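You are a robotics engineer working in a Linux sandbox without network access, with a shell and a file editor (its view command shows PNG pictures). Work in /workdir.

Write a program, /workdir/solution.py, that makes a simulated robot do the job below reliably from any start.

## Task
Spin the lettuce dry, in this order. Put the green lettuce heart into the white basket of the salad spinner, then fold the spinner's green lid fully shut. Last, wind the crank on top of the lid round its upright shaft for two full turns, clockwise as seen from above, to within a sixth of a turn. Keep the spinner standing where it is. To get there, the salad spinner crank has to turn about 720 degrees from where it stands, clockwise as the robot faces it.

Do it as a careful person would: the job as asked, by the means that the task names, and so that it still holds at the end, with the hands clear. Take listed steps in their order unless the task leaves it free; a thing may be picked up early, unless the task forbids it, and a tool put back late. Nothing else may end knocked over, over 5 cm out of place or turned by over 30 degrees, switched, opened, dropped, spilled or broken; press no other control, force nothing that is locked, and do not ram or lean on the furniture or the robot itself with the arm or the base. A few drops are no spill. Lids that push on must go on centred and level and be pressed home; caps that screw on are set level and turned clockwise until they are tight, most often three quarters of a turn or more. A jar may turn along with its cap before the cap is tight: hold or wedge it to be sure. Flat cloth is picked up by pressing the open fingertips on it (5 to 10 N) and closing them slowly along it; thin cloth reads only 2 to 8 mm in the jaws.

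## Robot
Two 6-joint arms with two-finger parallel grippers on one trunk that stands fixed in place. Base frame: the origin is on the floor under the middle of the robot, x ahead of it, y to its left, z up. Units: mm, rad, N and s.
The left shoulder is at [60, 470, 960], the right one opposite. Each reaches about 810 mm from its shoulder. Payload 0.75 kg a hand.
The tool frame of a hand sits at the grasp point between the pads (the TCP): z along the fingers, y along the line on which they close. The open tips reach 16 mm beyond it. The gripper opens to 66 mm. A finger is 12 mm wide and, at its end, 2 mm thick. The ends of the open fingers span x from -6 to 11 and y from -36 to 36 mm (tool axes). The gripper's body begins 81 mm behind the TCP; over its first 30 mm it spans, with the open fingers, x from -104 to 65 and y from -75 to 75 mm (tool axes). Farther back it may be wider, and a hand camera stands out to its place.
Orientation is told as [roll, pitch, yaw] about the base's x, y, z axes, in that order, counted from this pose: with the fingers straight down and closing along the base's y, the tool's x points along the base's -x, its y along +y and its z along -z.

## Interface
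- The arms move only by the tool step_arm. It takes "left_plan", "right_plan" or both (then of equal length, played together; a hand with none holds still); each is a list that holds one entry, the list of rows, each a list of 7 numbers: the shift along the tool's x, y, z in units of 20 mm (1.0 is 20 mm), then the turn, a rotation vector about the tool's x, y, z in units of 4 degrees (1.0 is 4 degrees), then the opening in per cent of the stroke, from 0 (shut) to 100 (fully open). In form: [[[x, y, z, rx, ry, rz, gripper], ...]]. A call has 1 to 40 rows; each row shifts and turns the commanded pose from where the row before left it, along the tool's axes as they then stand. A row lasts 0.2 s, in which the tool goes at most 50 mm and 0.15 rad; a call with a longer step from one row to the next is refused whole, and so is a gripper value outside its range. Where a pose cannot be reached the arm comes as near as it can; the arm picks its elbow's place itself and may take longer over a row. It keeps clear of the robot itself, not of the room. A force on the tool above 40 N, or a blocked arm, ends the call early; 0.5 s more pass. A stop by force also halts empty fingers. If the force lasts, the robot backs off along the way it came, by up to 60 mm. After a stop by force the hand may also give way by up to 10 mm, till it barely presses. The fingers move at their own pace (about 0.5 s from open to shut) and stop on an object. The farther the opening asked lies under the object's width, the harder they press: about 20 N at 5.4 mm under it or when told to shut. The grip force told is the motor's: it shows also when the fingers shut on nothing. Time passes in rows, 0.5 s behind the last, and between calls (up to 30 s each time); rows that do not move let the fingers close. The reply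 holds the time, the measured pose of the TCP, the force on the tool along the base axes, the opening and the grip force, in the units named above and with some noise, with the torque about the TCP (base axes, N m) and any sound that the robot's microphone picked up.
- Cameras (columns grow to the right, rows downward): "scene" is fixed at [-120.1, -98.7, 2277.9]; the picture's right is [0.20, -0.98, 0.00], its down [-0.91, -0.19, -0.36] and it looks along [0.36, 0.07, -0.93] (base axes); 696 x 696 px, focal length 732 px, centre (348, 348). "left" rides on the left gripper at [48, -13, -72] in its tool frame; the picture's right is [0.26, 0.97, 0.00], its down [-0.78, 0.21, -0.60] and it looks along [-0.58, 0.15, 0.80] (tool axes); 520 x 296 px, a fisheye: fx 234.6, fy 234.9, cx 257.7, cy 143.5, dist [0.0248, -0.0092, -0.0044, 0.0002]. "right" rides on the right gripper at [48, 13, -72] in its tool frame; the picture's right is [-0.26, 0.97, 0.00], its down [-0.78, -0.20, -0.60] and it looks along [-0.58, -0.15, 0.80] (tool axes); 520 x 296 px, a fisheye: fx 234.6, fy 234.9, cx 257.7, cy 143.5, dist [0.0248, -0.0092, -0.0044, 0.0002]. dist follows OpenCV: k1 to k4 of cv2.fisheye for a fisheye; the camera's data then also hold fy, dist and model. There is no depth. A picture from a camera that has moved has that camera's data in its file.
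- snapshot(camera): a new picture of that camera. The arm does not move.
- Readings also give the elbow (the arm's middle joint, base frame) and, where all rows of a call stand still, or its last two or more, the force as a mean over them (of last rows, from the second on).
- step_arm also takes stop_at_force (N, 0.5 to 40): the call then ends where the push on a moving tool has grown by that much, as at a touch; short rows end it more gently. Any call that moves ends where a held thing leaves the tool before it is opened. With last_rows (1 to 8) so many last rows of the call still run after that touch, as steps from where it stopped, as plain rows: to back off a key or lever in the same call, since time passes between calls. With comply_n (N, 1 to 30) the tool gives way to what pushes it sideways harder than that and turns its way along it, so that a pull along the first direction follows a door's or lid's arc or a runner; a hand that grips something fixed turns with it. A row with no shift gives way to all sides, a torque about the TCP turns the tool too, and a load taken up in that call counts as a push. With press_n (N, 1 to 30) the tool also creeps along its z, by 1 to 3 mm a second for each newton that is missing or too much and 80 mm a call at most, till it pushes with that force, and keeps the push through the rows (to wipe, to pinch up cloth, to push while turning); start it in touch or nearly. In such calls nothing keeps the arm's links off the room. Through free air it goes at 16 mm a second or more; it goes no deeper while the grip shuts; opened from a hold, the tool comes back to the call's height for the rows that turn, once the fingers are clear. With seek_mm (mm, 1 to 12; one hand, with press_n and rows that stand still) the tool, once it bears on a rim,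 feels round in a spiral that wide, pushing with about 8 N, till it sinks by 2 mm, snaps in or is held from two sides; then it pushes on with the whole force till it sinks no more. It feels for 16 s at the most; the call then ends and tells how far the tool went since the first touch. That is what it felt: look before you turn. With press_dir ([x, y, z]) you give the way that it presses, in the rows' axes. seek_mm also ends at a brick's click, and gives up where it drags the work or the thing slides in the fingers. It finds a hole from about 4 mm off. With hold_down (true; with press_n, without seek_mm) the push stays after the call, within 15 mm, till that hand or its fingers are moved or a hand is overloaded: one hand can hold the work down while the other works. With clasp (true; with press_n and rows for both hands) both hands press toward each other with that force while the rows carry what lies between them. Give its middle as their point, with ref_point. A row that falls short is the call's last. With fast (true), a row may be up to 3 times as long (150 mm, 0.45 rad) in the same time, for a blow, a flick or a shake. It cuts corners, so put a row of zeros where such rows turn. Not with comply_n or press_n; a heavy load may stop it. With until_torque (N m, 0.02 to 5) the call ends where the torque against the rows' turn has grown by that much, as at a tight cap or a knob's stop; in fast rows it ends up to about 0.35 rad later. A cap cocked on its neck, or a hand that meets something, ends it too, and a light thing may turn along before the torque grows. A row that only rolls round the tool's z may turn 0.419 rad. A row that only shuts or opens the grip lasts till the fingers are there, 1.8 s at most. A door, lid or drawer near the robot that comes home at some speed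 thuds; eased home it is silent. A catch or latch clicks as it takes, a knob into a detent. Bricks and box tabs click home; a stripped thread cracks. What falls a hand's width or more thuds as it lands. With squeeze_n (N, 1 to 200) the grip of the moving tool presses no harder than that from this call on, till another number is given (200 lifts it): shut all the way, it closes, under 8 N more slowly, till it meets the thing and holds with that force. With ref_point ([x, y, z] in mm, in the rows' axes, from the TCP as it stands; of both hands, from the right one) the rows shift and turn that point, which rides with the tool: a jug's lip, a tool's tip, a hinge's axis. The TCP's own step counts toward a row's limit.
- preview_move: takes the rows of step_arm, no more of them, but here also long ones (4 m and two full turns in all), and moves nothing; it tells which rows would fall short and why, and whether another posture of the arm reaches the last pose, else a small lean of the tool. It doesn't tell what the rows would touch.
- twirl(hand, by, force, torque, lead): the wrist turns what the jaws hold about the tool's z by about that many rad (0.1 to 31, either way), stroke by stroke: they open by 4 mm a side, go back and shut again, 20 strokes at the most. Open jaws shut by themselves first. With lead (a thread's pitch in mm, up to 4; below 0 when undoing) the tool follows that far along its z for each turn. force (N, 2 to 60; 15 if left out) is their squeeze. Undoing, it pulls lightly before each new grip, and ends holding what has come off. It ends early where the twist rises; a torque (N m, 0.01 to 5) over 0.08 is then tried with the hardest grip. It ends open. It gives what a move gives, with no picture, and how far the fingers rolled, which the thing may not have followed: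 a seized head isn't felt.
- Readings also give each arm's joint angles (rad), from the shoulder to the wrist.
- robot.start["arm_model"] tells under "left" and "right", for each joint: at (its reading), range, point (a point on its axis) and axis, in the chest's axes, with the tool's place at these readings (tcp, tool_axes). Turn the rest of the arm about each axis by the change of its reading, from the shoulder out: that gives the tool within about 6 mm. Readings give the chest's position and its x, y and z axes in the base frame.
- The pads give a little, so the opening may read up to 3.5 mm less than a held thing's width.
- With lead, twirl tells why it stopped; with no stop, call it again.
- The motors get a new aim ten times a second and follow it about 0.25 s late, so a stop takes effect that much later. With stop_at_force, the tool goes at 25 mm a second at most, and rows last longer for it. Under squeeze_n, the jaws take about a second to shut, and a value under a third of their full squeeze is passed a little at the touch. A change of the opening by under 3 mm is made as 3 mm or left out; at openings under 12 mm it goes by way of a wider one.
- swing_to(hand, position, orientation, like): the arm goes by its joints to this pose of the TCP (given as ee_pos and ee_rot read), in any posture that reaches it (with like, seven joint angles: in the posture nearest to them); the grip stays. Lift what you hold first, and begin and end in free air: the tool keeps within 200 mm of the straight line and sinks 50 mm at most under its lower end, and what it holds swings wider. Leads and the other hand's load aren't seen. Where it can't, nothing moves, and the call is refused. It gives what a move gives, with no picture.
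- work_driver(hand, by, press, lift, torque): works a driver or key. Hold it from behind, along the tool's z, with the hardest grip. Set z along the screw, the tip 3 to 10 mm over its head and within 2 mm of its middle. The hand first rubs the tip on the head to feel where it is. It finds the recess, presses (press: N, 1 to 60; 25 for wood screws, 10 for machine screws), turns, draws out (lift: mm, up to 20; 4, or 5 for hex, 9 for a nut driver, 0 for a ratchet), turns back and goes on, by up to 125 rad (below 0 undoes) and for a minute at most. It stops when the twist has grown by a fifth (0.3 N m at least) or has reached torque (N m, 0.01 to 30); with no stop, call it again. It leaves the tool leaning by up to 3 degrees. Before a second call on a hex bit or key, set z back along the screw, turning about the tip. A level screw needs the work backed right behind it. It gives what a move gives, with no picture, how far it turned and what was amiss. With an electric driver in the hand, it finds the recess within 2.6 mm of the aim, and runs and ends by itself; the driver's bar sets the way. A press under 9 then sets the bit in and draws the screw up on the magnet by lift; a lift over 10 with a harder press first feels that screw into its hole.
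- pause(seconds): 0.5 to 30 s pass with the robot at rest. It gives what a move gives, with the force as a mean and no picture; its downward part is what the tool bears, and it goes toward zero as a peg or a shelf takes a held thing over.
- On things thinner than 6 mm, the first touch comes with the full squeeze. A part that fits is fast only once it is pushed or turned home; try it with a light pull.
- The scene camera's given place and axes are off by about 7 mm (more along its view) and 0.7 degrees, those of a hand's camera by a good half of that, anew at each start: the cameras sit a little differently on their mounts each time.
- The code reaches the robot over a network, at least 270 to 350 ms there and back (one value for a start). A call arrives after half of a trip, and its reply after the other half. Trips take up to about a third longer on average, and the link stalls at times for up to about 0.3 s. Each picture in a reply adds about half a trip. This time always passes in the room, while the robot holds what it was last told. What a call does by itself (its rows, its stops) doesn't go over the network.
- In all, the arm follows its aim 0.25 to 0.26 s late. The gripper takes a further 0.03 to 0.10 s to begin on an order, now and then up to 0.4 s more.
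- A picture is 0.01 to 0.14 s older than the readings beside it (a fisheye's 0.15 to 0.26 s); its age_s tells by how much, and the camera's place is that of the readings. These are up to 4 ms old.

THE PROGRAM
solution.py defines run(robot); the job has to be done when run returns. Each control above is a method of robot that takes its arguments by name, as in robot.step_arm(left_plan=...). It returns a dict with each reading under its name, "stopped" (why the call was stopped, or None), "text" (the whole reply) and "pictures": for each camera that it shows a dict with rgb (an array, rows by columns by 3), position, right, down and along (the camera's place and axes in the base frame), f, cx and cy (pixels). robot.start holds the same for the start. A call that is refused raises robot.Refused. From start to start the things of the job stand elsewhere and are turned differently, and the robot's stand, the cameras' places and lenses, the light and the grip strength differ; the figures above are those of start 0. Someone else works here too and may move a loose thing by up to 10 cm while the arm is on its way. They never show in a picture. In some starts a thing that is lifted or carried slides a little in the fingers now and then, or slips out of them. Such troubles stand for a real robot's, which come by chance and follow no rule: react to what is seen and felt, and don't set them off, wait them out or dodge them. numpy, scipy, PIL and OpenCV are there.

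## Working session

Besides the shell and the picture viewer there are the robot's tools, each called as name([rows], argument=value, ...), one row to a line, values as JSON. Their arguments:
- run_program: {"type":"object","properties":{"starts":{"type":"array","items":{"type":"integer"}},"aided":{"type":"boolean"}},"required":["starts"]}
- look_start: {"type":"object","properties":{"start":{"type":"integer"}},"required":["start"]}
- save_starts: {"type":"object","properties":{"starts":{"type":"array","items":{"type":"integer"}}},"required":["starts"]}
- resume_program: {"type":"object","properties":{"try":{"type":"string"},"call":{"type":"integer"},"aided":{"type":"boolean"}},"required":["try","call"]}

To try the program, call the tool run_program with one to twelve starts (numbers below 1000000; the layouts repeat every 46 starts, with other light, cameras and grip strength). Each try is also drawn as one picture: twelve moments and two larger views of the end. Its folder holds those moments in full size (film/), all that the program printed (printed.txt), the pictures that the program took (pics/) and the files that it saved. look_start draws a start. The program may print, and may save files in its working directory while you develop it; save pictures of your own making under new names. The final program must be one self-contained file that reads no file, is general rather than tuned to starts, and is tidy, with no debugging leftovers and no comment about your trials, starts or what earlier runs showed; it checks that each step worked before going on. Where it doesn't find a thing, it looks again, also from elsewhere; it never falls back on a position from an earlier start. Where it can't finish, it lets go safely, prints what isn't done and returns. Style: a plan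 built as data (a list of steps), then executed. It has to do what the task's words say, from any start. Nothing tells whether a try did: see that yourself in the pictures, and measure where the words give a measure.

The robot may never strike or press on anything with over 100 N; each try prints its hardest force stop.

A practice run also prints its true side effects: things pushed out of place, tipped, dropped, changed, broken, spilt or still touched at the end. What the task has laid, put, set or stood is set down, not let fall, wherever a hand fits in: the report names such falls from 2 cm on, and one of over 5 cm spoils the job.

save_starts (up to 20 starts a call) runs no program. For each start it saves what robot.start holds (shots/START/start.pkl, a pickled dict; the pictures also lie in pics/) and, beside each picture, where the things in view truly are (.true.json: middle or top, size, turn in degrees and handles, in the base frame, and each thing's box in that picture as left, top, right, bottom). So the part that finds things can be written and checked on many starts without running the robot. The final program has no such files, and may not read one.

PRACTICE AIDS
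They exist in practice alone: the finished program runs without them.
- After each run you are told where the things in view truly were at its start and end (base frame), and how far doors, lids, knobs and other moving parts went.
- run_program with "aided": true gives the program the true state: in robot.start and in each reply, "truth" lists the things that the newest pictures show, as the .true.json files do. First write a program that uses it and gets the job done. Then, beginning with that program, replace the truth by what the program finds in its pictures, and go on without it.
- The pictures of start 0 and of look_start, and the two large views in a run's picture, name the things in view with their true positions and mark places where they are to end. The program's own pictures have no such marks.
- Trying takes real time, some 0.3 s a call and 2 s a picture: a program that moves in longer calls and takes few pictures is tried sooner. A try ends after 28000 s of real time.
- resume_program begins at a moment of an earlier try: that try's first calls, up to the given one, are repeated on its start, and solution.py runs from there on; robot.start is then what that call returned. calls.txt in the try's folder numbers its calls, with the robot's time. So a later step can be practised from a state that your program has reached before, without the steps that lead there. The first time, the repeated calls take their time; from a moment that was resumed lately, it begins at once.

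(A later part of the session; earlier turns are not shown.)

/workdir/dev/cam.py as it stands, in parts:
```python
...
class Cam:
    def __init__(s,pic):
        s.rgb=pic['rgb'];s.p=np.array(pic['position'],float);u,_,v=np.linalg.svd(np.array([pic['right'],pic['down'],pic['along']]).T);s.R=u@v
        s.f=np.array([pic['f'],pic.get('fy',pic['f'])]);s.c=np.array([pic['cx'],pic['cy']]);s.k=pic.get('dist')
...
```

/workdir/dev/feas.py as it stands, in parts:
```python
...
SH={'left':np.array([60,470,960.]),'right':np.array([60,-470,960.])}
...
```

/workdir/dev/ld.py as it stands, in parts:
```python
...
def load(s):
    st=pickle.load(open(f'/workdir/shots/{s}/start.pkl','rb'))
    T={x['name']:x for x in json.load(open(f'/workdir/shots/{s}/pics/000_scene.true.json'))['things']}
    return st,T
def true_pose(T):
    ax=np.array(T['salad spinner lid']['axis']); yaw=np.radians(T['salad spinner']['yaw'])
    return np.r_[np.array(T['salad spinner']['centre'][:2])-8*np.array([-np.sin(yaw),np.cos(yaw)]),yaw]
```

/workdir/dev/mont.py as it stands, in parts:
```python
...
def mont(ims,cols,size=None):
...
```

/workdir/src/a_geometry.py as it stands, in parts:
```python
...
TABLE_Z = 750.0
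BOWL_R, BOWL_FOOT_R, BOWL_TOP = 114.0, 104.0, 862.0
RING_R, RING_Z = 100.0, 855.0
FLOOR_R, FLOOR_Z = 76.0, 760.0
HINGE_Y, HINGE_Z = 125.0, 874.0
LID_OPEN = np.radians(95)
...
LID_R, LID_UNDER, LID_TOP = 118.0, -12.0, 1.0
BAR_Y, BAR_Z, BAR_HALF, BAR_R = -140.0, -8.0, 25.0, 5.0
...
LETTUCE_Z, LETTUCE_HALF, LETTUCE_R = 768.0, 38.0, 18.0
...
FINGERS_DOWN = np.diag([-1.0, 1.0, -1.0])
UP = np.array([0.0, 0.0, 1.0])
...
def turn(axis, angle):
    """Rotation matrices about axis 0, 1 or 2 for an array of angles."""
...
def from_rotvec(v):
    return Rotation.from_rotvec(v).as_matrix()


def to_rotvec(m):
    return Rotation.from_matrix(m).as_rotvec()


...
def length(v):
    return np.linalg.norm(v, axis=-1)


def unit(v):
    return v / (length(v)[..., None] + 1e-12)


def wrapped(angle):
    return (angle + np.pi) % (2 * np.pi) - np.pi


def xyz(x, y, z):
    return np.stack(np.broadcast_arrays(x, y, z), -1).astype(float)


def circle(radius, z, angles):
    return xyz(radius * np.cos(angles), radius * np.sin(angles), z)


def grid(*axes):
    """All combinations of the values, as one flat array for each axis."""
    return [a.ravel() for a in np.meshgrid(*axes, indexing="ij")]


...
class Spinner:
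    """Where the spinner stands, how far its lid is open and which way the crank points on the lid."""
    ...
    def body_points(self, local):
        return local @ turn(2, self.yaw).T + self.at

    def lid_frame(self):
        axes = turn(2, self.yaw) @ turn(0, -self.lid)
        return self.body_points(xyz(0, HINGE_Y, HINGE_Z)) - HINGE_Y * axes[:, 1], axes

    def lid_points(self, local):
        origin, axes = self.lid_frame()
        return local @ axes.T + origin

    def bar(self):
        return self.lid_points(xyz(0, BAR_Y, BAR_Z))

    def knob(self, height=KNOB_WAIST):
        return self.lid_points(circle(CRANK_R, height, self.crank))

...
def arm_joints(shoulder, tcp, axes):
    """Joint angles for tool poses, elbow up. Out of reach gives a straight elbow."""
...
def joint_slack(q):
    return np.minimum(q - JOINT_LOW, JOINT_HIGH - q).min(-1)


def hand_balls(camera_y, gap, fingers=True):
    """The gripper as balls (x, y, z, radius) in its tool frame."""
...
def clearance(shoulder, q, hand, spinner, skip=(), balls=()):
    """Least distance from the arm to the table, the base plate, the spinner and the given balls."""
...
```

```bash
cd /workdir; cat > src/b_vision.py <<'E'
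from a_geometry import *  # BUILD-DROP


# ---------------------------------------------------------------- seeing

class View:
    """One picture with its camera. A hand's view also knows its TCP and the fingers that block it."""

    def __init__(self, picture, tcp=None, fingers=()):
        self.position = np.array(picture["position"], float)
        self.axes = np.array([picture["right"], picture["down"], picture["along"]], float).T
        self.focal = np.array([picture["f"], picture.get("fy", picture["f"])], float)
        self.middle = np.array([picture["cx"], picture["cy"]], float)
        self.fisheye = picture.get("dist")
        self.tcp, self.fingers = tcp, fingers
        rgb = cv2.GaussianBlur(np.asarray(picture["rgb"], np.float32), (0, 0), 0.7)
        r, g, b = np.moveaxis(rgb, -1, 0)
        self.size = np.array(g.shape[::-1])
        self.green = np.clip(np.minimum(3 * (g - r), g - b) / (g + 25) * 4 - 0.15, 0, 1)
        self.wood = np.clip(np.minimum(3 * (r - g), r - b) / (r + 25) * 4 - 0.15, 0, 1)
        pale = np.sqrt(rgb.min(-1))
        self.white = pale / np.percentile(pale, 99)

    def bent(self, angle):
        return 1 + sum(k * angle ** (2 * i + 2) for i, k in enumerate(self.fisheye))

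    def pixels(self, points):
        own = (points - self.position) @ self.axes
        if self.fisheye is None:
            return own[..., :2] / np.maximum(own[..., 2:], 1) * self.focal + self.middle
        side = length(own[..., :2]) + 1e-9
        angle = np.minimum(np.arctan2(side, own[..., 2]), 1.5)
        return own[..., :2] * (angle * self.bent(angle) / side)[..., None] * self.focal + self.middle

    def rays(self, pixels):
        flat = (pixels - self.middle) / self.focal
        if self.fisheye is None:
            return unit(xyz(flat[..., 0], flat[..., 1], 1) @ self.axes.T)
        angle = radius = length(flat)
        for _ in range(5):
            angle = radius / self.bent(angle)
        flat = unit(flat) * np.sin(angle)[..., None]
        return xyz(flat[..., 0], flat[..., 1], np.cos(angle)) @ self.axes.T

    def on_level(self, pixels, z):
        rays = self.rays(pixels)
        return self.position + rays * (z - self.position[2]) / np.minimum(rays[..., 2:], -1e-3)

    def shows(self, pixels):
        """Which pixels lie inside the picture and beside the camera's own fingers."""
        free = np.all((pixels > 2) & (pixels < self.size - 3), -1)
        if self.fisheye is not None:
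            free &= length(pixels - self.middle) < 0.49 * self.size[0]
            rays = self.rays(pixels)
            for ball in self.fingers:
                free &= length(np.cross(rays, ball[:3] - self.position)) > ball[3] + 2
        return free

    def sample(self, channel, pixels):
        return ndimage.map_coordinates(channel, np.moveaxis(pixels[..., ::-1], -1, 0), order=1, mode="nearest")

    def lid_in_line(self, spinner, points, margin=0.0, before=False):
        """Which lines of sight to the points meet the lid's disc (with before: on their way there)."""
        origin, axes = spinner.lid_frame()
        eye, way = (self.position - origin) @ axes, (points - self.position) @ axes
        met = np.zeros(points.shape[:-1], bool)
        for height in np.linspace(LID_UNDER - margin, LID_TOP + margin, 5):
            share = (height - eye[2]) / np.where(np.abs(way[..., 2]) < 1e-6, 1e-6, way[..., 2])
            inside = length(eye[:2] + share[..., None] * way[..., :2]) < LID_R + margin
            met |= inside & (share > 0) & ((share < 1) | (not before))
        return met


# Points of an outline, the way along it, the way out of the part, and what marks it in a picture.
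Outline = namedtuple("Outline", "points along out channel ridge on_lid")


def drum_outline(eye, radii, heights, count):
    """Silhouette of an upright drum seen from eye: its points, the way along it and the way out."""
    angles = np.arange(count) * 2 * np.pi / count
    out = circle(1, 0, angles)
    slant = unit(out + UP * (radii[0] - radii[1]) / (heights[1] - heights[0]))
    faces_eye = np.sum(slant * (eye - circle(radii[1], heights[1], angles)), -1) > 0
    upper = faces_eye != (eye[2] > np.mean(heights))
    points = circle(np.where(upper, radii[1], radii[0]), np.where(upper, heights[1], heights[0]), angles)
    return points, np.cross(UP, out), slant + np.where(upper, 1, -1)[:, None] * UP


def bowl_outlines(view, spinner):
    """The bowl's silhouette, the basket's white ring and the edge of its floor."""
    eye = (view.position - spinner.at) @ turn(2, spinner.yaw)
    angles = np.arange(48) * np.pi / 24
    out = circle(1, 0, angles)
    floor = circle(FLOOR_R, FLOOR_Z, angles)
    at_rim = floor + (eye - floor) * (RING_Z - FLOOR_Z) / (eye[2] - FLOOR_Z)
    seen = length(at_rim[:, :2]) < RING_R - 8
    parts = [(drum_outline(eye, (BOWL_FOOT_R, BOWL_R), (TABLE_Z, BOWL_TOP), 48), False),
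             ((circle(RING_R, RING_Z, angles), np.cross(UP, out), out), True),
             ((floor[seen], np.cross(UP, out[seen]), out[seen]), False)]
    axes = turn(2, spinner.yaw)
    return [Outline(spinner.body_points(p), a @ axes.T, o @ axes.T, "white", ridge, False) for (p, a, o), ridge in parts]


def lid_outlines(view, spinner):
    """The silhouettes of the lid's disc and of its handle."""
    origin, axes = spinner.lid_frame()
    eye = (view.position - origin) @ axes
    points, along, out = drum_outline(eye, (LID_R, LID_R), (LID_UNDER, LID_TOP), 90)
    clear = np.abs(points[:, 0]) > 24
    disc = Outline(spinner.lid_points(points[clear]), along[clear] @ axes.T, out[clear] @ axes.T, "green", False, True)
    legs = xyz(np.repeat([-BAR_HALF, BAR_HALF], 3), BAR_Y + np.tile([8, 12, 16], 2), BAR_Z)
    middles = np.tile(np.r_[xyz(np.linspace(-17, 17, 8), BAR_Y, BAR_Z), legs], (2, 1))
    along = np.tile(np.repeat(np.eye(3)[:2], [8, 6], 0), (2, 1))
    out = unit(np.cross(along, eye - middles)) * np.repeat([1, -1], 14)[:, None]
    clear = ~view.lid_in_line(spinner, spinner.lid_points(middles + (BAR_R + 2) * out), 1.0)
    points, along, out = (middles + BAR_R * out)[clear], along[clear], out[clear]
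    return [disc, Outline(spinner.lid_points(points), along @ axes.T, out @ axes.T, "green", False, True)]


def across(view, outline):
    """Unit vectors across an outline and across the line of sight, pointing out of the part."""
    way = unit(np.cross(outline.along, outline.points - view.position))
    return way * np.sign(np.sum(way * outline.out, -1))[:, None]


def contrast(view, outline, shifts, width):
    """For each shift of the outline, by how much its inside outshines its outside."""
    if not len(outline.points):
        return np.zeros(len(shifts))
    points, step = outline.points + shifts[:, None], width * across(view, outline)
    channel = getattr(view, outline.channel)
    inner, outer = view.pixels(points - step), view.pixels(points + step)
    seen = np.all((outer > 0) & (outer < view.size), -1)
    return np.mean((view.sample(channel, inner) - view.sample(channel, outer)) * seen, -1)


def edge_matches(view, spinner, outline, reach):
    """Look across an outline for its edge: points, pixels found, pixel normals, and how many were in view."""
    pixels = view.pixels(outline.points)
    way = unit(view.pixels(outline.points + outline.along) - pixels)
    normal = way[:, ::-1] * [1, -1]
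    scale = np.sum(normal * (view.pixels(outline.points + across(view, outline)) - pixels), -1)
    normal *= np.sign(scale)[:, None]
    seen = view.shows(pixels)
    if not outline.on_lid:
        seen &= ~view.lid_in_line(spinner, outline.points, 4.0, before=True)
    offsets = np.arange(-reach, reach + 0.1, 0.5)
    line = pixels[:, None] + offsets[:, None] * normal[:, None]
    step = (np.maximum(np.abs(scale) * 5, 2) if outline.ridge else np.full(len(scale), 1.5))[:, None, None] * normal[:, None]
    channel = getattr(view, outline.channel)
    inner, outer = view.sample(channel, line - step), view.sample(channel, line + step)
    answer = view.sample(channel, line) - (inner + outer + np.abs(inner - outer) / 2) / 2 if outline.ridge else inner - outer
    best = np.argmax(answer * np.exp(-0.5 * (offsets / reach) ** 2), 1)
    rows = np.arange(len(best))
    found = line[rows, best]
    good = seen & view.shows(found) & (answer[rows, best] > (0.2 if outline.on_lid else 0.04))
    return outline.points[good], found[good], normal[good], seen.sum()


def fit_spinner(view, spinner, reach=28.0):
    """Move the spinner's model onto its edges in a picture. Gives it and the shares of lid and bowl that fit.

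    A hand is read some degrees wrong, so its view may also turn about the TCP; the place found is
    then the one that holds from this hand's fingers.
    """
    by_hand = view.tcp is not None
    pivot = view.tcp if by_hand else view.position
    spread = np.r_[25, 25, 5, 0.03, [0.07] * 3] if by_hand else np.r_[50, 50, 10, 0.3, [1e-4] * 3]
    position, axes, first = view.position, view.axes, spinner
    state = np.r_[0, 0, spinner.at[2], np.zeros(4)] / spread

    def take(state):
        change = state * spread
        tilt = from_rotvec(change[4:])
        view.position, view.axes = pivot + tilt @ (position - pivot), tilt @ axes
        return replace(first, at=first.at * [1, 1, 0] + change[:3], yaw=first.yaw + change[3])

    fingers = view.fingers
    for reach in np.geomspace(reach, 3, 8):
        spinner = take(state)
        view.fingers = [np.r_[pivot + view.axes @ np.linalg.solve(axes, b[:3] - pivot), b[3]] for b in fingers]
        outlines = [o for o in lid_outlines(view, spinner) + bowl_outlines(view, spinner) if len(o.points)]
        matches = [edge_matches(view, spinner, o, reach) for o in outlines]
        points, found, normal = (np.concatenate([m[i] for m in matches]) for i in range(3))
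        local = (points - spinner.at) @ turn(2, spinner.yaw)

        def misses(state):
            return np.sum((view.pixels(take(state).body_points(local)) - found) * normal, -1)

        for _ in range(4):
            miss = misses(state)
            slope = np.stack([misses(state + 1e-3 * e) - miss for e in np.eye(7)], -1) / 1e-3
            weight = 1 / (1 + (miss / max(1.0, reach / 5)) ** 2) / max(2.0, reach / 2) ** 2
            state = state - np.linalg.solve(slope.T * weight @ slope + np.eye(7), slope.T * weight @ miss + state)
    fitting = np.abs(misses(state)) < 1.5
    on_lid = np.concatenate([np.full(len(m[0]), o.on_lid) for o, m in zip(outlines, matches)])
    shares = [np.sum(fitting & (on_lid == part)) / max(20, sum(m[3] for o, m in zip(outlines, matches) if o.on_lid == part))
              for part in (True, False)]
    return take(state), shares


def search_spinner(view, lid):
    """Search the whole table top for the spinner: the bowl's circle first, then the lid round it."""
    xs, ys = np.arange(220, 780, 8.0), np.arange(-440, 440, 8.0)
    probe = Spinner(xyz(450, 0, 0), 0.0, lid)
    places = xyz(*grid(xs, ys), 0)
    if lid > 0:
        rim, _, floor = bowl_outlines(view, probe)
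        score = 2 * contrast(view, rim, places - probe.at, 8) + contrast(view, floor, places - probe.at, 8)
    else:
        score = contrast(view, lid_outlines(view, probe)[0], places - probe.at, 8)
    score = score.reshape(len(xs), len(ys))
    peaks = np.flatnonzero(score == ndimage.maximum_filter(score, 7))
    shifts = xyz(*grid([-8, 0, 8], [-8, 0, 8]), 0)
    guesses = []
    for peak in peaks[np.argsort(-score.ravel()[peaks])[:4]]:
        for yaw in np.arange(0, 2 * np.pi, 0.07):
            guess = Spinner(places[peak], yaw, lid)
            disc, handle = (contrast(view, o, shifts, 5) for o in lid_outlines(view, guess))
            guesses.append((score.ravel()[peak] + np.max(disc + 0.3 * handle), guess))
    return max(guesses, key=lambda g: g[0])[1]


Leafy = namedtuple("Leafy", "middle heading size ray whole")


def green_things(view, spinner, level):
    """Green patches other than the lid, as they would lie at a level: middle, heading and size."""
    labels, count = ndimage.label(ndimage.binary_opening(view.green > 0.4))
    things = []
    for label in range(1, count + 1):
        pixels = np.argwhere(labels == label)[:, ::-1].astype(float)
        if len(pixels) < 25:
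            continue
        points = view.on_level(pixels, level)
        whole = bool(np.all((pixels > 1) & (pixels < view.size - 2)))
        if spinner is not None:
            margin = 16.0 if view.tcp is not None else 7.0
            hinge = spinner.body_points(xyz(0, HINGE_Y - 5, HINGE_Z - 12))
            rays = view.rays(pixels)
            mine = view.lid_in_line(spinner, points, margin)
            for part in (hinge, spinner.bar()):
                mine |= length(np.cross(rays, part - view.position)) < 28 + margin
            whole &= not mine.any()
            pixels, points = pixels[~mine], points[~mine]
        if len(pixels) < 25:
            continue
        ray = unit(view.rays(pixels).mean(0))
        middle = view.on_level(view.pixels(view.position + ray), level)
        spread, ways = np.linalg.eigh(np.cov(points[:, :2].T))
        things.append(Leafy(middle, np.arctan2(ways[1, 1], ways[0, 1]), 4 * np.sqrt(np.abs(spread[::-1])), ray, whole))
    return things


def spot_lettuce(view, spinner, level=LETTUCE_Z, near=None, within=np.inf):
    """The green patch that is most like the lettuce in size, or None."""
    def misfit(thing):
        return length(np.log(thing.size / [70, 42])) + (0 if near is None else length(thing.middle - near) / 300)

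    things = [t for t in green_things(view, spinner, level)
              if 25 < t.size[0] < 130 and 10 < t.size[1] < 85 and 100 < t.middle[0] < 900 and abs(t.middle[1]) < 700
              and (near is None or length(t.middle - near) < within)]
    return min(things, key=misfit, default=None)
E
cat > dev/draw.py <<'E'
import sys; sys.path[:0]=['/workdir/src','/workdir/dev']
from b_vision import *; from mont import *; from ld import *
def overlay(pic,view,sp,k=1):
    i=cv2.resize(np.ascontiguousarray(pic['rgb'][...,::-1]),None,fx=k,fy=k,interpolation=cv2.INTER_CUBIC)
    for o in lid_outlines(view,sp)+bowl_outlines(view,sp):
        if not len(o.points): continue
        px=view.pixels(o.points)
        for u,s in zip(px,view.shows(px)): cv2.circle(i,(int((u[0]+.5)*k),int((u[1]+.5)*k)),1,(255,0,255) if s else (0,0,255),-1)
    return i
def handview(o,side):
    p=np.array(o[side+'_ee_pos']);R=Rotation.from_euler('xyz',o[side+'_ee_rot']).as_matrix()@FINGERS_DOWN
    b=hand_balls(0,o[side+'_finger_gap'])[17:]
    return View(o['pictures'][side],p,np.c_[p+b[:,:3]@R.T,b[:,3]])
E
cat > dev/t_scene.py <<'E'
from draw import *; import time,os
for s in [int(a) for a in sys.argv[1:]] or range(36):
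    st,T=load(s); tp=true_pose(T); t=time.time(); v=View(st['pictures']['scene'])
    g=search_spinner(v,LID_OPEN); sp,sh=fit_spinner(v,g,10); L=spot_lettuce(v,sp)
    print(s,'coarse',(g.at-sp.at).round()[:2],round(np.degrees(wrapped(g.yaw-sp.yaw))),'err',(sp.at-[*tp[:2],0]).round(),round(np.degrees(wrapped(sp.yaw-tp[2])),1),np.round(sh,2),'let',L and ((L.middle-T['lettuce heart']['centre']).round()[:2],round(np.degrees(L.heading))%180,L.size.round(),L.whole),round(time.time()-t,1))
E
python3 dev/t_scene.py
```

```text
0 coarse [-5. -8.] -1 err [-1. 15. -8.] 0.3 [0.82 0.96] let (array([-3., 17.]), 13, array([76., 43.]), True) 0.4
1 coarse [2. 4.] -1 err [ 1. -9. 10.] 0.3 [0.84 1.  ] let (array([ 2., -8.]), 15, array([80., 50.]), True) 0.3
2 coarse [-0.  6.] -2 err [-2. 15.  5.] 0.5 [0.52 0.91] let (array([ 2., 29.]), 15, array([79., 47.]), True) 0.4
3 coarse [4. 2.] 0 err [ 4. -8.  9.] -0.0 [0.94 0.99] let (array([-31.,   5.]), 61, array([83., 50.]), True) 0.3
4 coarse [-6.  4.] 0 err [  0.  16. -14.] -0.2 [0.57 0.8 ] let (array([-9., 19.]), 12, array([79., 45.]), True) 0.3
5 coarse [ 7. -0.] -4 err [-11.  11.  -2.] 0.6 [0.55 0.83] let (array([-11.,  18.]), 14, array([77., 49.]), True) 0.3
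6 coarse [3. 1.] 0 err [-5.  8. -1.] -0.3 [0.76 0.82] let (array([-9., 16.]), 15, array([80., 48.]), True) 0.3
7 coarse [-3. -2.] 0 err [ 4.  3. -5.] -0.3 [0.83 0.97] let (array([ 4., 13.]), 15, array([80., 50.]), True) 0.3
8 coarse [0. 4.] -1 err [ 9. -2.  5.] -0.1 [0.74 0.82] let (array([-9.,  5.]), 15, array([78., 47.]), True) 0.3
9 coarse [ 6. -4.] 0 err [-8. -4. -5.] -0.0 [0.76 0.73] let None 0.3
10 coarse [-1. -2.] -1 err [-6. -2.  9.] 0.3 [0.87 0.96] let (array([-20.,  13.]), 20, array([80., 44.]), False) 0.3
11 coarse [ 1. -5.] -1 err [ 9. -1. 10.] -0.6 [0.41 0.96] let (array([8., 7.]), 12, array([72., 44.]), True) 0.3
12 coarse [3. 4.] -1 err [ 8.  1. -3.] 0.6 [0.47 0.95] let (array([ 9., 12.]), 15, array([77., 46.]), True) 0.3
13 coarse [0. 4.] 1 err [12. -5.  3.] 0.5 [0.86 0.97] let (array([8., 1.]), 16, array([79., 49.]), True) 0.3
14 coarse [0. 5.] 0 err [11.  5. -3.] -0.6 [0.72 0.83] let (array([6., 7.]), 11, array([77., 45.]), True) 0.3
15 coarse [-1.  6.] 0 err [13.  4.  1.] -0.1 [0.69 0.82] let (array([11., 19.]), 14, array([79., 48.]), True) 0.4
16 coarse [-2. -5.] 0 err [11.  1. -7.] -0.3 [0.73 0.82] let (array([11.,  5.]), 14, array([80., 49.]), True) 0.4
17 coarse [-0.  0.] 0 err [11.  6.  0.] -0.2 [0.7  0.96] let (array([ 7., 11.]), 15, array([79., 49.]), True) 0.3
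18 coarse [-5.  3.] 0 err [-10.   6.  -3.] 1.4 [0.73 0.99] let (array([-30.,   4.]), 153, array([46., 22.]), False) 0.3
19 coarse [-3.  4.] 0 err [ 13. -15. -11.] -0.9 [0.65 0.77] let (array([  6., -16.]), 12, array([82., 46.]), True) 0.3
20 coarse [6. 1.] 2 err [-12.  -4.  -2.] -0.5 [0.92 0.89] let (array([-21.,  19.]), 15, array([79., 47.]), True) 0.4
21 coarse [6. 0.] -2 err [ 8. -4.  1.] -0.3 [0.93 0.93] let (array([-14.,  32.]), 15, array([77., 47.]), True) 0.3
22 coarse [-5.  2.] -1 err [-13.  -5.  -3.] 0.1 [0.69 0.93] let (array([-11.,   8.]), 16, array([80., 48.]), True) 0.3
23 coarse [-4. -3.] -1 err [-6.  7. -5.] -0.5 [0.59 0.94] let (array([-7., 17.]), 15, array([76., 46.]), True) 0.4
24 coarse [-5. -2.] 2 err [-4.  0. -7.] -0.4 [0.67 0.95] let (array([-15.,  30.]), 16, array([77., 48.]), True) 0.3
25 coarse [-4. -5.] 1 err [ 1.  6. -9.] -0.3 [0.83 0.92] let (array([ 1., 15.]), 15, array([81., 50.]), True) 0.3
26 coarse [ 2. -4.] 0 err [ 18. -20.   3.] 1.2 [0.7  0.95] let (array([20., -7.]), 14, array([81., 49.]), True) 0.3
27 coarse [-0. -7.] 2 err [ 7. 11. -9.] -0.2 [0.77 0.97] let (array([ 6., 18.]), 15, array([80., 47.]), True) 0.3
28 coarse [-3.  4.] 2 err [13. 10. -8.] -1.2 [0.8  0.86] let (array([ 9., 10.]), 13, array([79., 45.]), True) 0.3
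29 coarse [1. 4.] -3 err [-11.  -3.   2.] 0.3 [0.29 0.96] let (array([-14.,   5.]), 13, array([71., 47.]), True) 0.4
30 coarse [-3.  2.] -1 err [-2.  5.  5.] -1.4 [0.73 0.79] let (array([-1.,  7.]), 13, array([81., 47.]), True) 0.3
31 coarse [-1.  1.] -2 err [ 4.  1. 12.] 0.7 [0.78 0.67] let (array([-9.,  7.]), 33, array([69., 32.]), False) 0.3
32 coarse [ 3. -5.] 1 err [-23.  -1.  -7.] 0.5 [0.71 0.74] let (array([-30.,   6.]), 17, array([79., 50.]), True) 0.3
33 coarse [ 1. -7.] 0 err [ -2. -12.   1.] -0.1 [0.53 0.96] let (array([-4., -6.]), 14, array([79., 47.]), True) 0.3
34 coarse [-2. -7.] -3 err [  6.  -9. -19.] 0.8 [0.59 0.93] let (array([ 8., -0.]), 14, array([76., 46.]), True) 0.3
35 coarse [ 2. -1.] -2 err [ -1. -27.   9.] -0.8 [0.88 0.88] let (array([ -9., -30.]), 17, array([80., 50.]), True) 0.3
```

```bash
cd /workdir; cat > dev/calib.py <<'E'
from draw import *; import b_vision as V, a_geometry as G, copy
data=[]
for s in range(0,36,2):
    st,T=load(s); v=View(st['pictures']['scene']); sp,_=fit_spinner(v,search_spinner(v,LID_OPEN),10); data.append((v,sp))
st,T=load(0);tp=true_pose(T)
for side,o,_,_ in pickle.load(open('/workdir/runs/004_start0/log.pkl','rb')):
    v=handview(o,side); sp,sh=fit_spinner(v,Spinner(np.r_[tp[:2],0],tp[2])); data.append((v,sp))
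def cost():
    c=0
    for v,sp in data:
        w=copy.copy(v); s2,_=fit_spinner(w,sp,4)
        for o in lid_outlines(w,s2)+bowl_outlines(w,s2):
            if len(o.points):
                p,f,n,_=edge_matches(w,s2,o,4); m=np.sum((w.pixels(p)-f)*n,-1); c-=np.sum(np.exp(-m**2/2))/len(o.points)*(.5 if len(o.points)<30 else 1)
    return c
def setp(n,x): setattr(V,n,x); setattr(G,n,x)
best=cost(); print(best)
for it in range(2):
  for n in 'LID_R LID_UNDER LID_TOP BAR_Y BAR_Z BAR_HALF RING_R RING_Z FLOOR_R FLOOR_Z BOWL_R BOWL_FOOT_R BOWL_TOP'.split():
    for d in(1,-1):
        moved=False
        while True:
            x=getattr(G,n); setp(n,x+d); c=cost()
            if c<best-.03: best=c; moved=True
            else: setp(n,x); break
        if moved: break
    print(n,getattr(G,n),round(best,2),end='; ',flush=True)
E
time python3 dev/calib.py
```

```text
-78.89234115397932
LID_R 115.0 -80.46; LID_UNDER -15.0 -84.01; LID_TOP -3.0 -87.12; BAR_Y -138.0 -87.72; BAR_Z -9.0 -88.44; BAR_HALF 25.0 -88.44; RING_R 100.0 -88.44; RING_Z 853.0 -89.29; FLOOR_R 76.0 -89.29; FLOOR_Z 759.0 -89.47; BOWL_R 114.0 -89.47; BOWL_FOOT_R 101.0 -90.12; BOWL_TOP 862.0 -90.12; LID_R 115.0 -90.12; LID_UNDER -15.0 -90.12; LID_TOP -4.0 -90.18; BAR_Y -137.0 -90.23; BAR_Z -10.0 -90.37; BAR_HALF 25.0 -90.37; RING_R 100.0 -90.37; RING_Z 853.0 -90.37; FLOOR_R 76.0 -90.37; FLOOR_Z 759.0 -90.37; BOWL_R 113.0 -90.77; BOWL_FOOT_R 101.0 -90.77; BOWL_TOP 863.0 -91.08; 
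real	1m36.930s
user	1m36.833s
sys	0m0.276s
```

```bash
cd /workdir; sed -i 's/^LID_R, LID_UNDER, LID_TOP = .*/LID_R, LID_UNDER, LID_TOP = 115.0, -14.0, -3.0/; s/^BAR_Y, BAR_Z, BAR_HALF, BAR_R = .*/BAR_Y, BAR_Z, BAR_HALF, BAR_R = -139.0, -8.5, 25.0, 5.0/; s/^RING_R, RING_Z = .*/RING_R, RING_Z = 100.0, 853.0/; s/114.0, 104.0, 862.0/114.0, 101.0, 862.0/' src/a_geometry.py; cat > dev/t_hand.py <<'E'
from draw import *
ims=[]
def go(o,side,sp0,tag,show):
    v=handview(o,side); A=v.axes; sp,sh=fit_spinner(v,sp0)
    print(tag,(sp.at-sp0.at).round(1),'bar',(sp.bar()-sp0.bar()).round(1),round(np.degrees(sp.yaw-sp0.yaw),1),'rot',np.degrees(to_rotvec(v.axes@np.linalg.inv(A))).round(1),np.round(sh,2))
    if show: ims.append(overlay(o['pictures'][side],v,sp))
st,T=load(0);tp=true_pose(T)
for k,(side,o,_,_) in enumerate(pickle.load(open('/workdir/runs/004_start0/log.pkl','rb'))): go(o,side,Spinner(np.r_[tp[:2],0],tp[2]),side,k in(0,3,6,7,8,10))
st,T=load(17);tp=true_pose(T)
for tag,o,_,_ in pickle.load(open('/workdir/runs/006_start17/log.pkl','rb'))[:3]: go(o,'left',Spinner(np.r_[tp[:2],0],tp[2]),tag,1)
cv2.imwrite('/workdir/dev/m0.jpg',mont(ims,3))
E
python3 dev/t_hand.py; python3 dev/t_scene.py | awk -F'[][]' '{printf "[%s] ",$6}'
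```

```text
left [-9.1  5.2  4. ] bar [-10.1   4.2   4. ] -0.6 rot [-1.1  2.1  3.6] [0.96 0.93]
left [-8.7  5.3  2.9] bar [-9.8  4.2  2.9] -0.7 rot [-1.3  2.3  3.8] [0.93 0.96]
left [-9.6  3.7  1.6] bar [-10.8   2.6   1.6] -0.6 rot [-1.3  2.7  3.6] [1.   0.92]
left [-12.2   4.6  -0.1] bar [-13.1   3.6  -0.1] -0.5 rot [-1.8  3.2  3.4] [0.98 0.81]
left [-10.3   5.4   1.9] bar [-11.    4.7   1.9] -0.4 rot [-2.2  3.5  2.5] [0.97 0.4 ]
left [-6.7  9.2  0.3] bar [-7.6  8.3  0.3] -0.5 rot [-2.5  3.2  2.8] [0.96 0.97]
left [-6.2  6.3  2.8] bar [-7.2  5.4  2.8] -0.5 rot [-1.8  3.5  3. ] [0.94 0.98]
right [ 6.   1.5 -0.1] bar [ 5.6  1.1 -0.1] -0.2 rot [ 0.  -0.4  1.9] [0.86 0.93]
right [6.1 2.7 1.9] bar [5.8 2.5 1.9] -0.1 rot [-0.4 -1.   1.2] [0.81 0.91]
right [4.2 4.1 3.4] bar [3.9 3.8 3.4] -0.2 rot [-0.3 -1.6  1.1] [0.88 0.94]
right [25.1 15.7 -1. ] bar [25.3 15.9 -1. ] 0.1 rot [ 0.1 -2.1  1.2] [0.98 0.74]
right [7.7 1.5 1.6] bar [7.4 1.2 1.6] -0.2 rot [ 0.3 -0.5  1.8] [0.81 0.9 ]
far [ 2.5 -3.2  0.4] bar [ 2.4 -3.1  0.4] 0.0 rot [-2.2  1.5 -0.3] [0.8 0. ]
pre [-14.1   8.8   2.1] bar [-14.5   9.2   2.1] 0.2 rot [-1.8  2.6  0. ] [0.83 0.  ]
at [-10.    3.6   0.5] bar [-10.4   4.    0.5] 0.2 rot [-2.4  0.8 -0.6] [0.9 0. ]
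[0.93 0.98] [0.82 1.  ] [0.69 0.94] [0.8  0.98] [0.72 0.81] [0.61 0.89] [0.9  0.97] [0.92 0.96] [0.84 0.91] [0.64 0.96] [0.84 1.  ] [0.6  0.94] [0.92 0.95] [0.88 0.97] [0.86 0.98] [0.84 0.94] [0.89 0.92] [0.88 0.99] [0.68 0.99] [0.93 0.96] [0.97 0.96] [0.88 0.96] [0.78 0.95] [0.8  0.96] [0.88 0.97] [0.79 0.98] [0.83 0.98] [0.96 0.96] [0.96 0.94] [0.55 0.96] [0.79 0.93] [0.57 0.74] [0.78 0.86] [0.89 0.95] [0.72 0.94] [0.67 0.88] 
```

View /workdir/dev/m0.jpg

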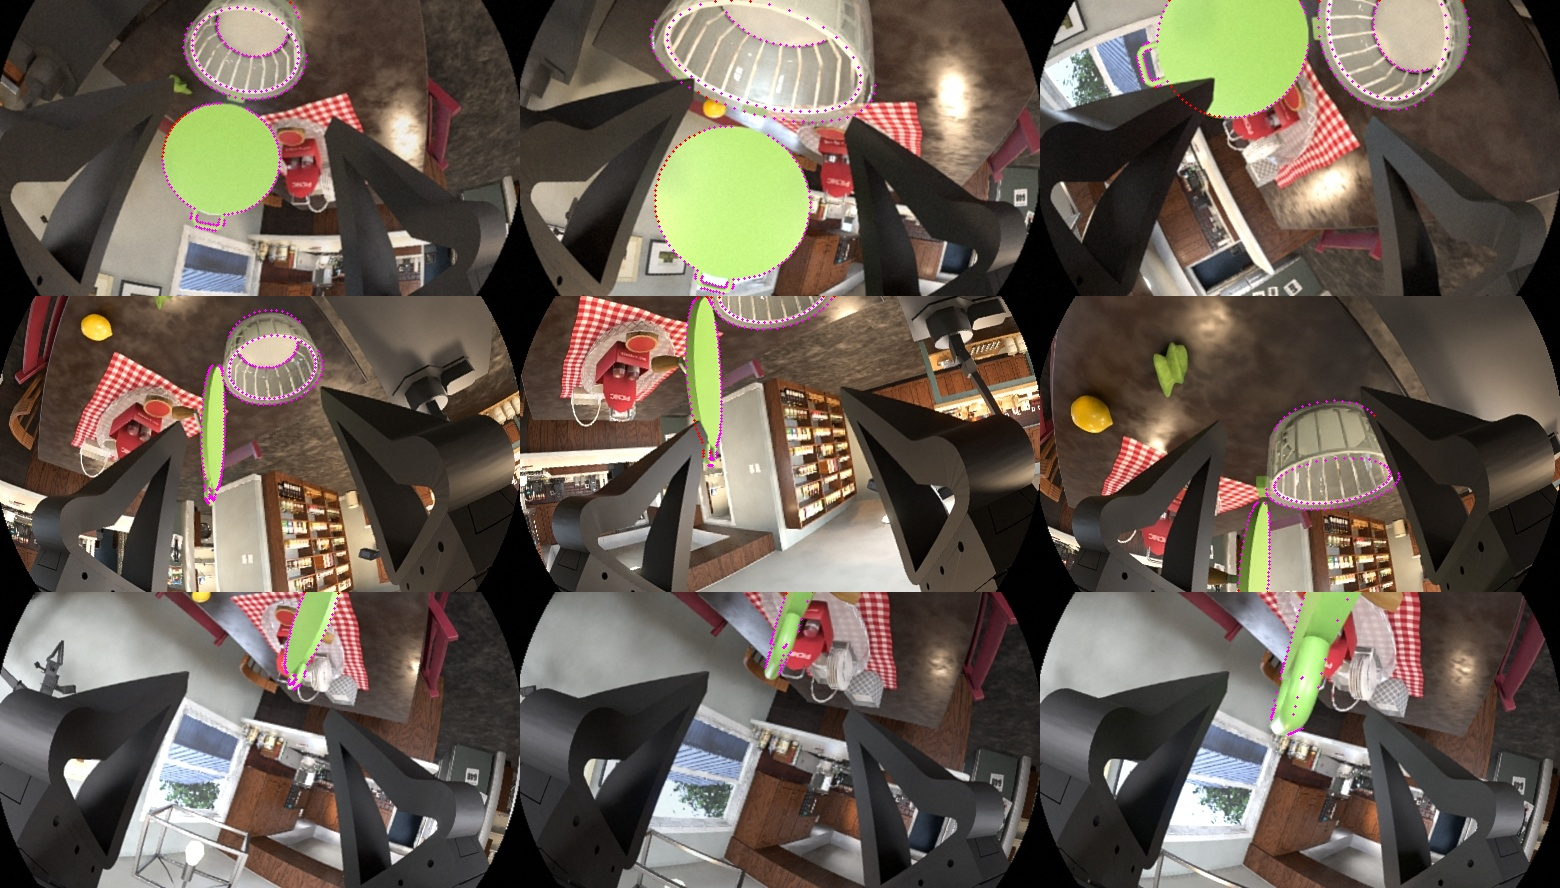

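```bash
cd /workdir; cat > dev/feas2.py <<'E'
from feas import *
def lid(side,sp,kind):
    sh=SH[side]; rng=np.random.default_rng(0); N=20000; r=np.radians
    if kind=='bar':
        a0=rng.uniform(r(-70),r(100),N); a1=rng.uniform(r(-20),r(106),N); b0=rng.uniform(-.9,.9,N); b1=np.clip(b0+rng.uniform(-.6,.6,N),-.9,.9)
    else:
        a0=rng.uniform(-np.pi,np.pi,N); a1=a0+rng.uniform(-.6,.6,N); b0=rng.uniform(-1,1,N); b1=rng.uniform(-1,1,N)
    fl=rng.integers(0,2,N)*np.pi
    c=np.full(N,99.);ok=np.ones(N,bool); B=np.array([[1,0,0],[0,0,1],[0,-1,0.]])
    for t in np.linspace(0,1,7):
        s=replace(sp,lid=LID_OPEN*(1-t)); a=(a0+(a1-a0)*t)[ok];b=(b0+(b1-b0)*t)[ok]
        R=s.lid_frame()[1]@(turn(0,-a)@B if kind=='bar' else turn(2,a)@FINGERS_DOWN)@turn(1,b)@turn(2,fl[ok])
        q=arm_joints(sh,(s.bar()-4*R[...,2]) if kind=='bar' else s.knob(),R); g=joint_slack(q)>0; ok[ok]=g
        c[ok]=np.minimum(c[ok],clearance(sh,q[g],hand_balls(-13 if side=='left' else 13,12 if kind=='bar' else 24,False),s,('handle',) if kind=='bar' else ('crank',)))
    if not ok.any(): return None
    sc=np.where(ok,np.minimum(c,25)-8*abs(a1-a0)-10*abs(b1-b0)-8*np.maximum(abs(b0),abs(b1))**2,-999); i=sc.argmax()
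    return round(sc[i]),round(c[i]),side[0],[round(np.degrees(v[i])) for v in(a0,a1,b0,b1)]
for s in range(36):
    st,T=load(s); x,y,yaw=true_pose(T); sp=Spinner(np.array([x,y,0]),yaw)
    print(s,(round(x),round(y),round(np.degrees(yaw))),*[max([v for v in (lid(h,sp,k) for h in SH) if v],default=None) for k in('bar','knob')])
E
time python3 dev/feas2.py
```

```text
0 (369, 73, -135) (13, 27, 'l', [-56, 0, 40, 41]) (25, 83, 'r', [69, 69, 3, 5])
1 (561, 69, -2) None (22, 69, 'l', [-39, -41, -35, -35])
2 (398, -101, -26) (17, 30, 'r', [-53, -6, 2, -3]) (21, 64, 'l', [163, 164, 41, 39])
3 (484, -9, 56) (20, 29, 'r', [52, 51, 35, 39]) (23, 27, 'l', [106, 107, 21, 22])
4 (458, 60, 100) (15, 17, 'l', [95, 97, -18, -21]) (25, 74, 'l', [69, 69, 3, 5])
5 (448, -75, 11) (17, 30, 'r', [-57, -6, 12, 9]) (22, 67, 'l', [-78, -78, -32, -34])
6 (447, 48, 101) (15, 17, 'l', [95, 97, -18, -21]) (25, 73, 'l', [69, 69, 3, 5])
7 (531, 71, -15) (7, 11, 'l', [95, 102, 25, 28]) (22, 73, 'l', [-43, -41, -25, -28])
8 (347, 6, 174) (17, 24, 'l', [-49, -9, -22, -22]) (25, 83, 'r', [69, 69, 3, 5])
9 (301, -24, -167) (21, 21, 'r', [99, 98, -7, -9]) (25, 83, 'r', [69, 69, 3, 5])
10 (323, -4, -175) (16, 31, 'l', [-67, -5, -5, -3]) (25, 83, 'r', [69, 69, 3, 5])
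11 (361, 13, -70) (13, 28, 'l', [41, 59, 48, 24]) (9, 38, 'l', [175, 153, 57, 26])
12 (449, 139, -127) (15, 26, 'l', [-58, 5, 24, 24]) (18, 56, 'r', [-10, -19, 47, 47])
13 (392, 105, 75) (21, 21, 'l', [99, 98, -7, -9]) (25, 73, 'l', [69, 69, 3, 5])
14 (368, 70, -175) (18, 25, 'l', [-55, -9, -9, -7]) (24, 82, 'r', [24, 27, 8, 7])
15 (441, -90, -3) (17, 30, 'r', [-57, -6, 12, 9]) (19, 66, 'l', [127, 125, 28, 39])
16 (442, 100, -159) (18, 25, 'l', [-55, -9, -9, -7]) (23, 75, 'r', [18, 16, 22, 24])
17 (466, 106, -43) (21, 31, 'l', [52, 52, 35, 26]) (21, 64, 'l', [163, 164, 41, 39])
18 (371, 31, 179) (18, 25, 'l', [-55, -9, -9, -7]) (25, 83, 'r', [69, 69, 3, 5])
19 (362, 3, -159) (16, 28, 'l', [-65, -8, 4, 9]) (25, 83, 'r', [69, 69, 3, 5])
20 (402, -29, 23) (19, 28, 'r', [-20, -12, 46, 46]) (24, 79, 'l', [-78, -79, -16, -16])
21 (438, 20, 58) (20, 26, 'r', [55, 56, 41, 40]) (25, 83, 'l', [69, 69, 3, 5])
22 (350, 42, -78) (12, 28, 'l', [-27, 52, 23, 18]) None
23 (390, 60, -38) (23, 32, 'l', [65, 71, 14, 15]) (24, 80, 'l', [-11, -9, -13, -13])
24 (478, 114, 75) None (25, 83, 'l', [69, 69, 3, 5])
25 (343, 86, -92) (12, 29, 'l', [-34, 51, 15, 14]) None
26 (393, -24, -52) (21, 30, 'l', [52, 52, 35, 26]) (19, 54, 'l', [3, 1, -45, -47])
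27 (365, -68, -97) (10, 27, 'r', [-16, 66, -34, -31]) (14, 43, 'r', [3, 11, 57, 47])
28 (426, 106, -144) (16, 29, 'l', [-55, 4, 5, 6]) (24, 76, 'r', [-2, -2, 20, 21])
29 (438, 55, 87) (8, 13, 'l', [88, 106, -15, -21]) (25, 73, 'l', [69, 69, 3, 5])
30 (393, 89, -161) (18, 25, 'l', [-55, -9, -9, -7]) (24, 79, 'r', [80, 80, 16, 14])
31 (553, 29, 142) (13, 30, 'l', [-34, 5, -49, -52]) (20, 39, 'r', [61, 69, 38, 38])
32 (392, 78, 95) (24, 25, 'l', [90, 88, -11, -11]) (25, 73, 'l', [69, 69, 3, 5])
33 (405, 35, -91) (9, 26, 'l', [-46, 51, 29, 28]) None
34 (384, 16, -69) (12, 24, 'l', [28, 59, 51, 41]) None
35 (436, 60, 75) (2, 8, 'r', [79, 86, 48, 47]) (25, 76, 'l', [69, 69, 3, 5])
real	0m16.919s
user	0m15.475s
sys	0m1.568s
```

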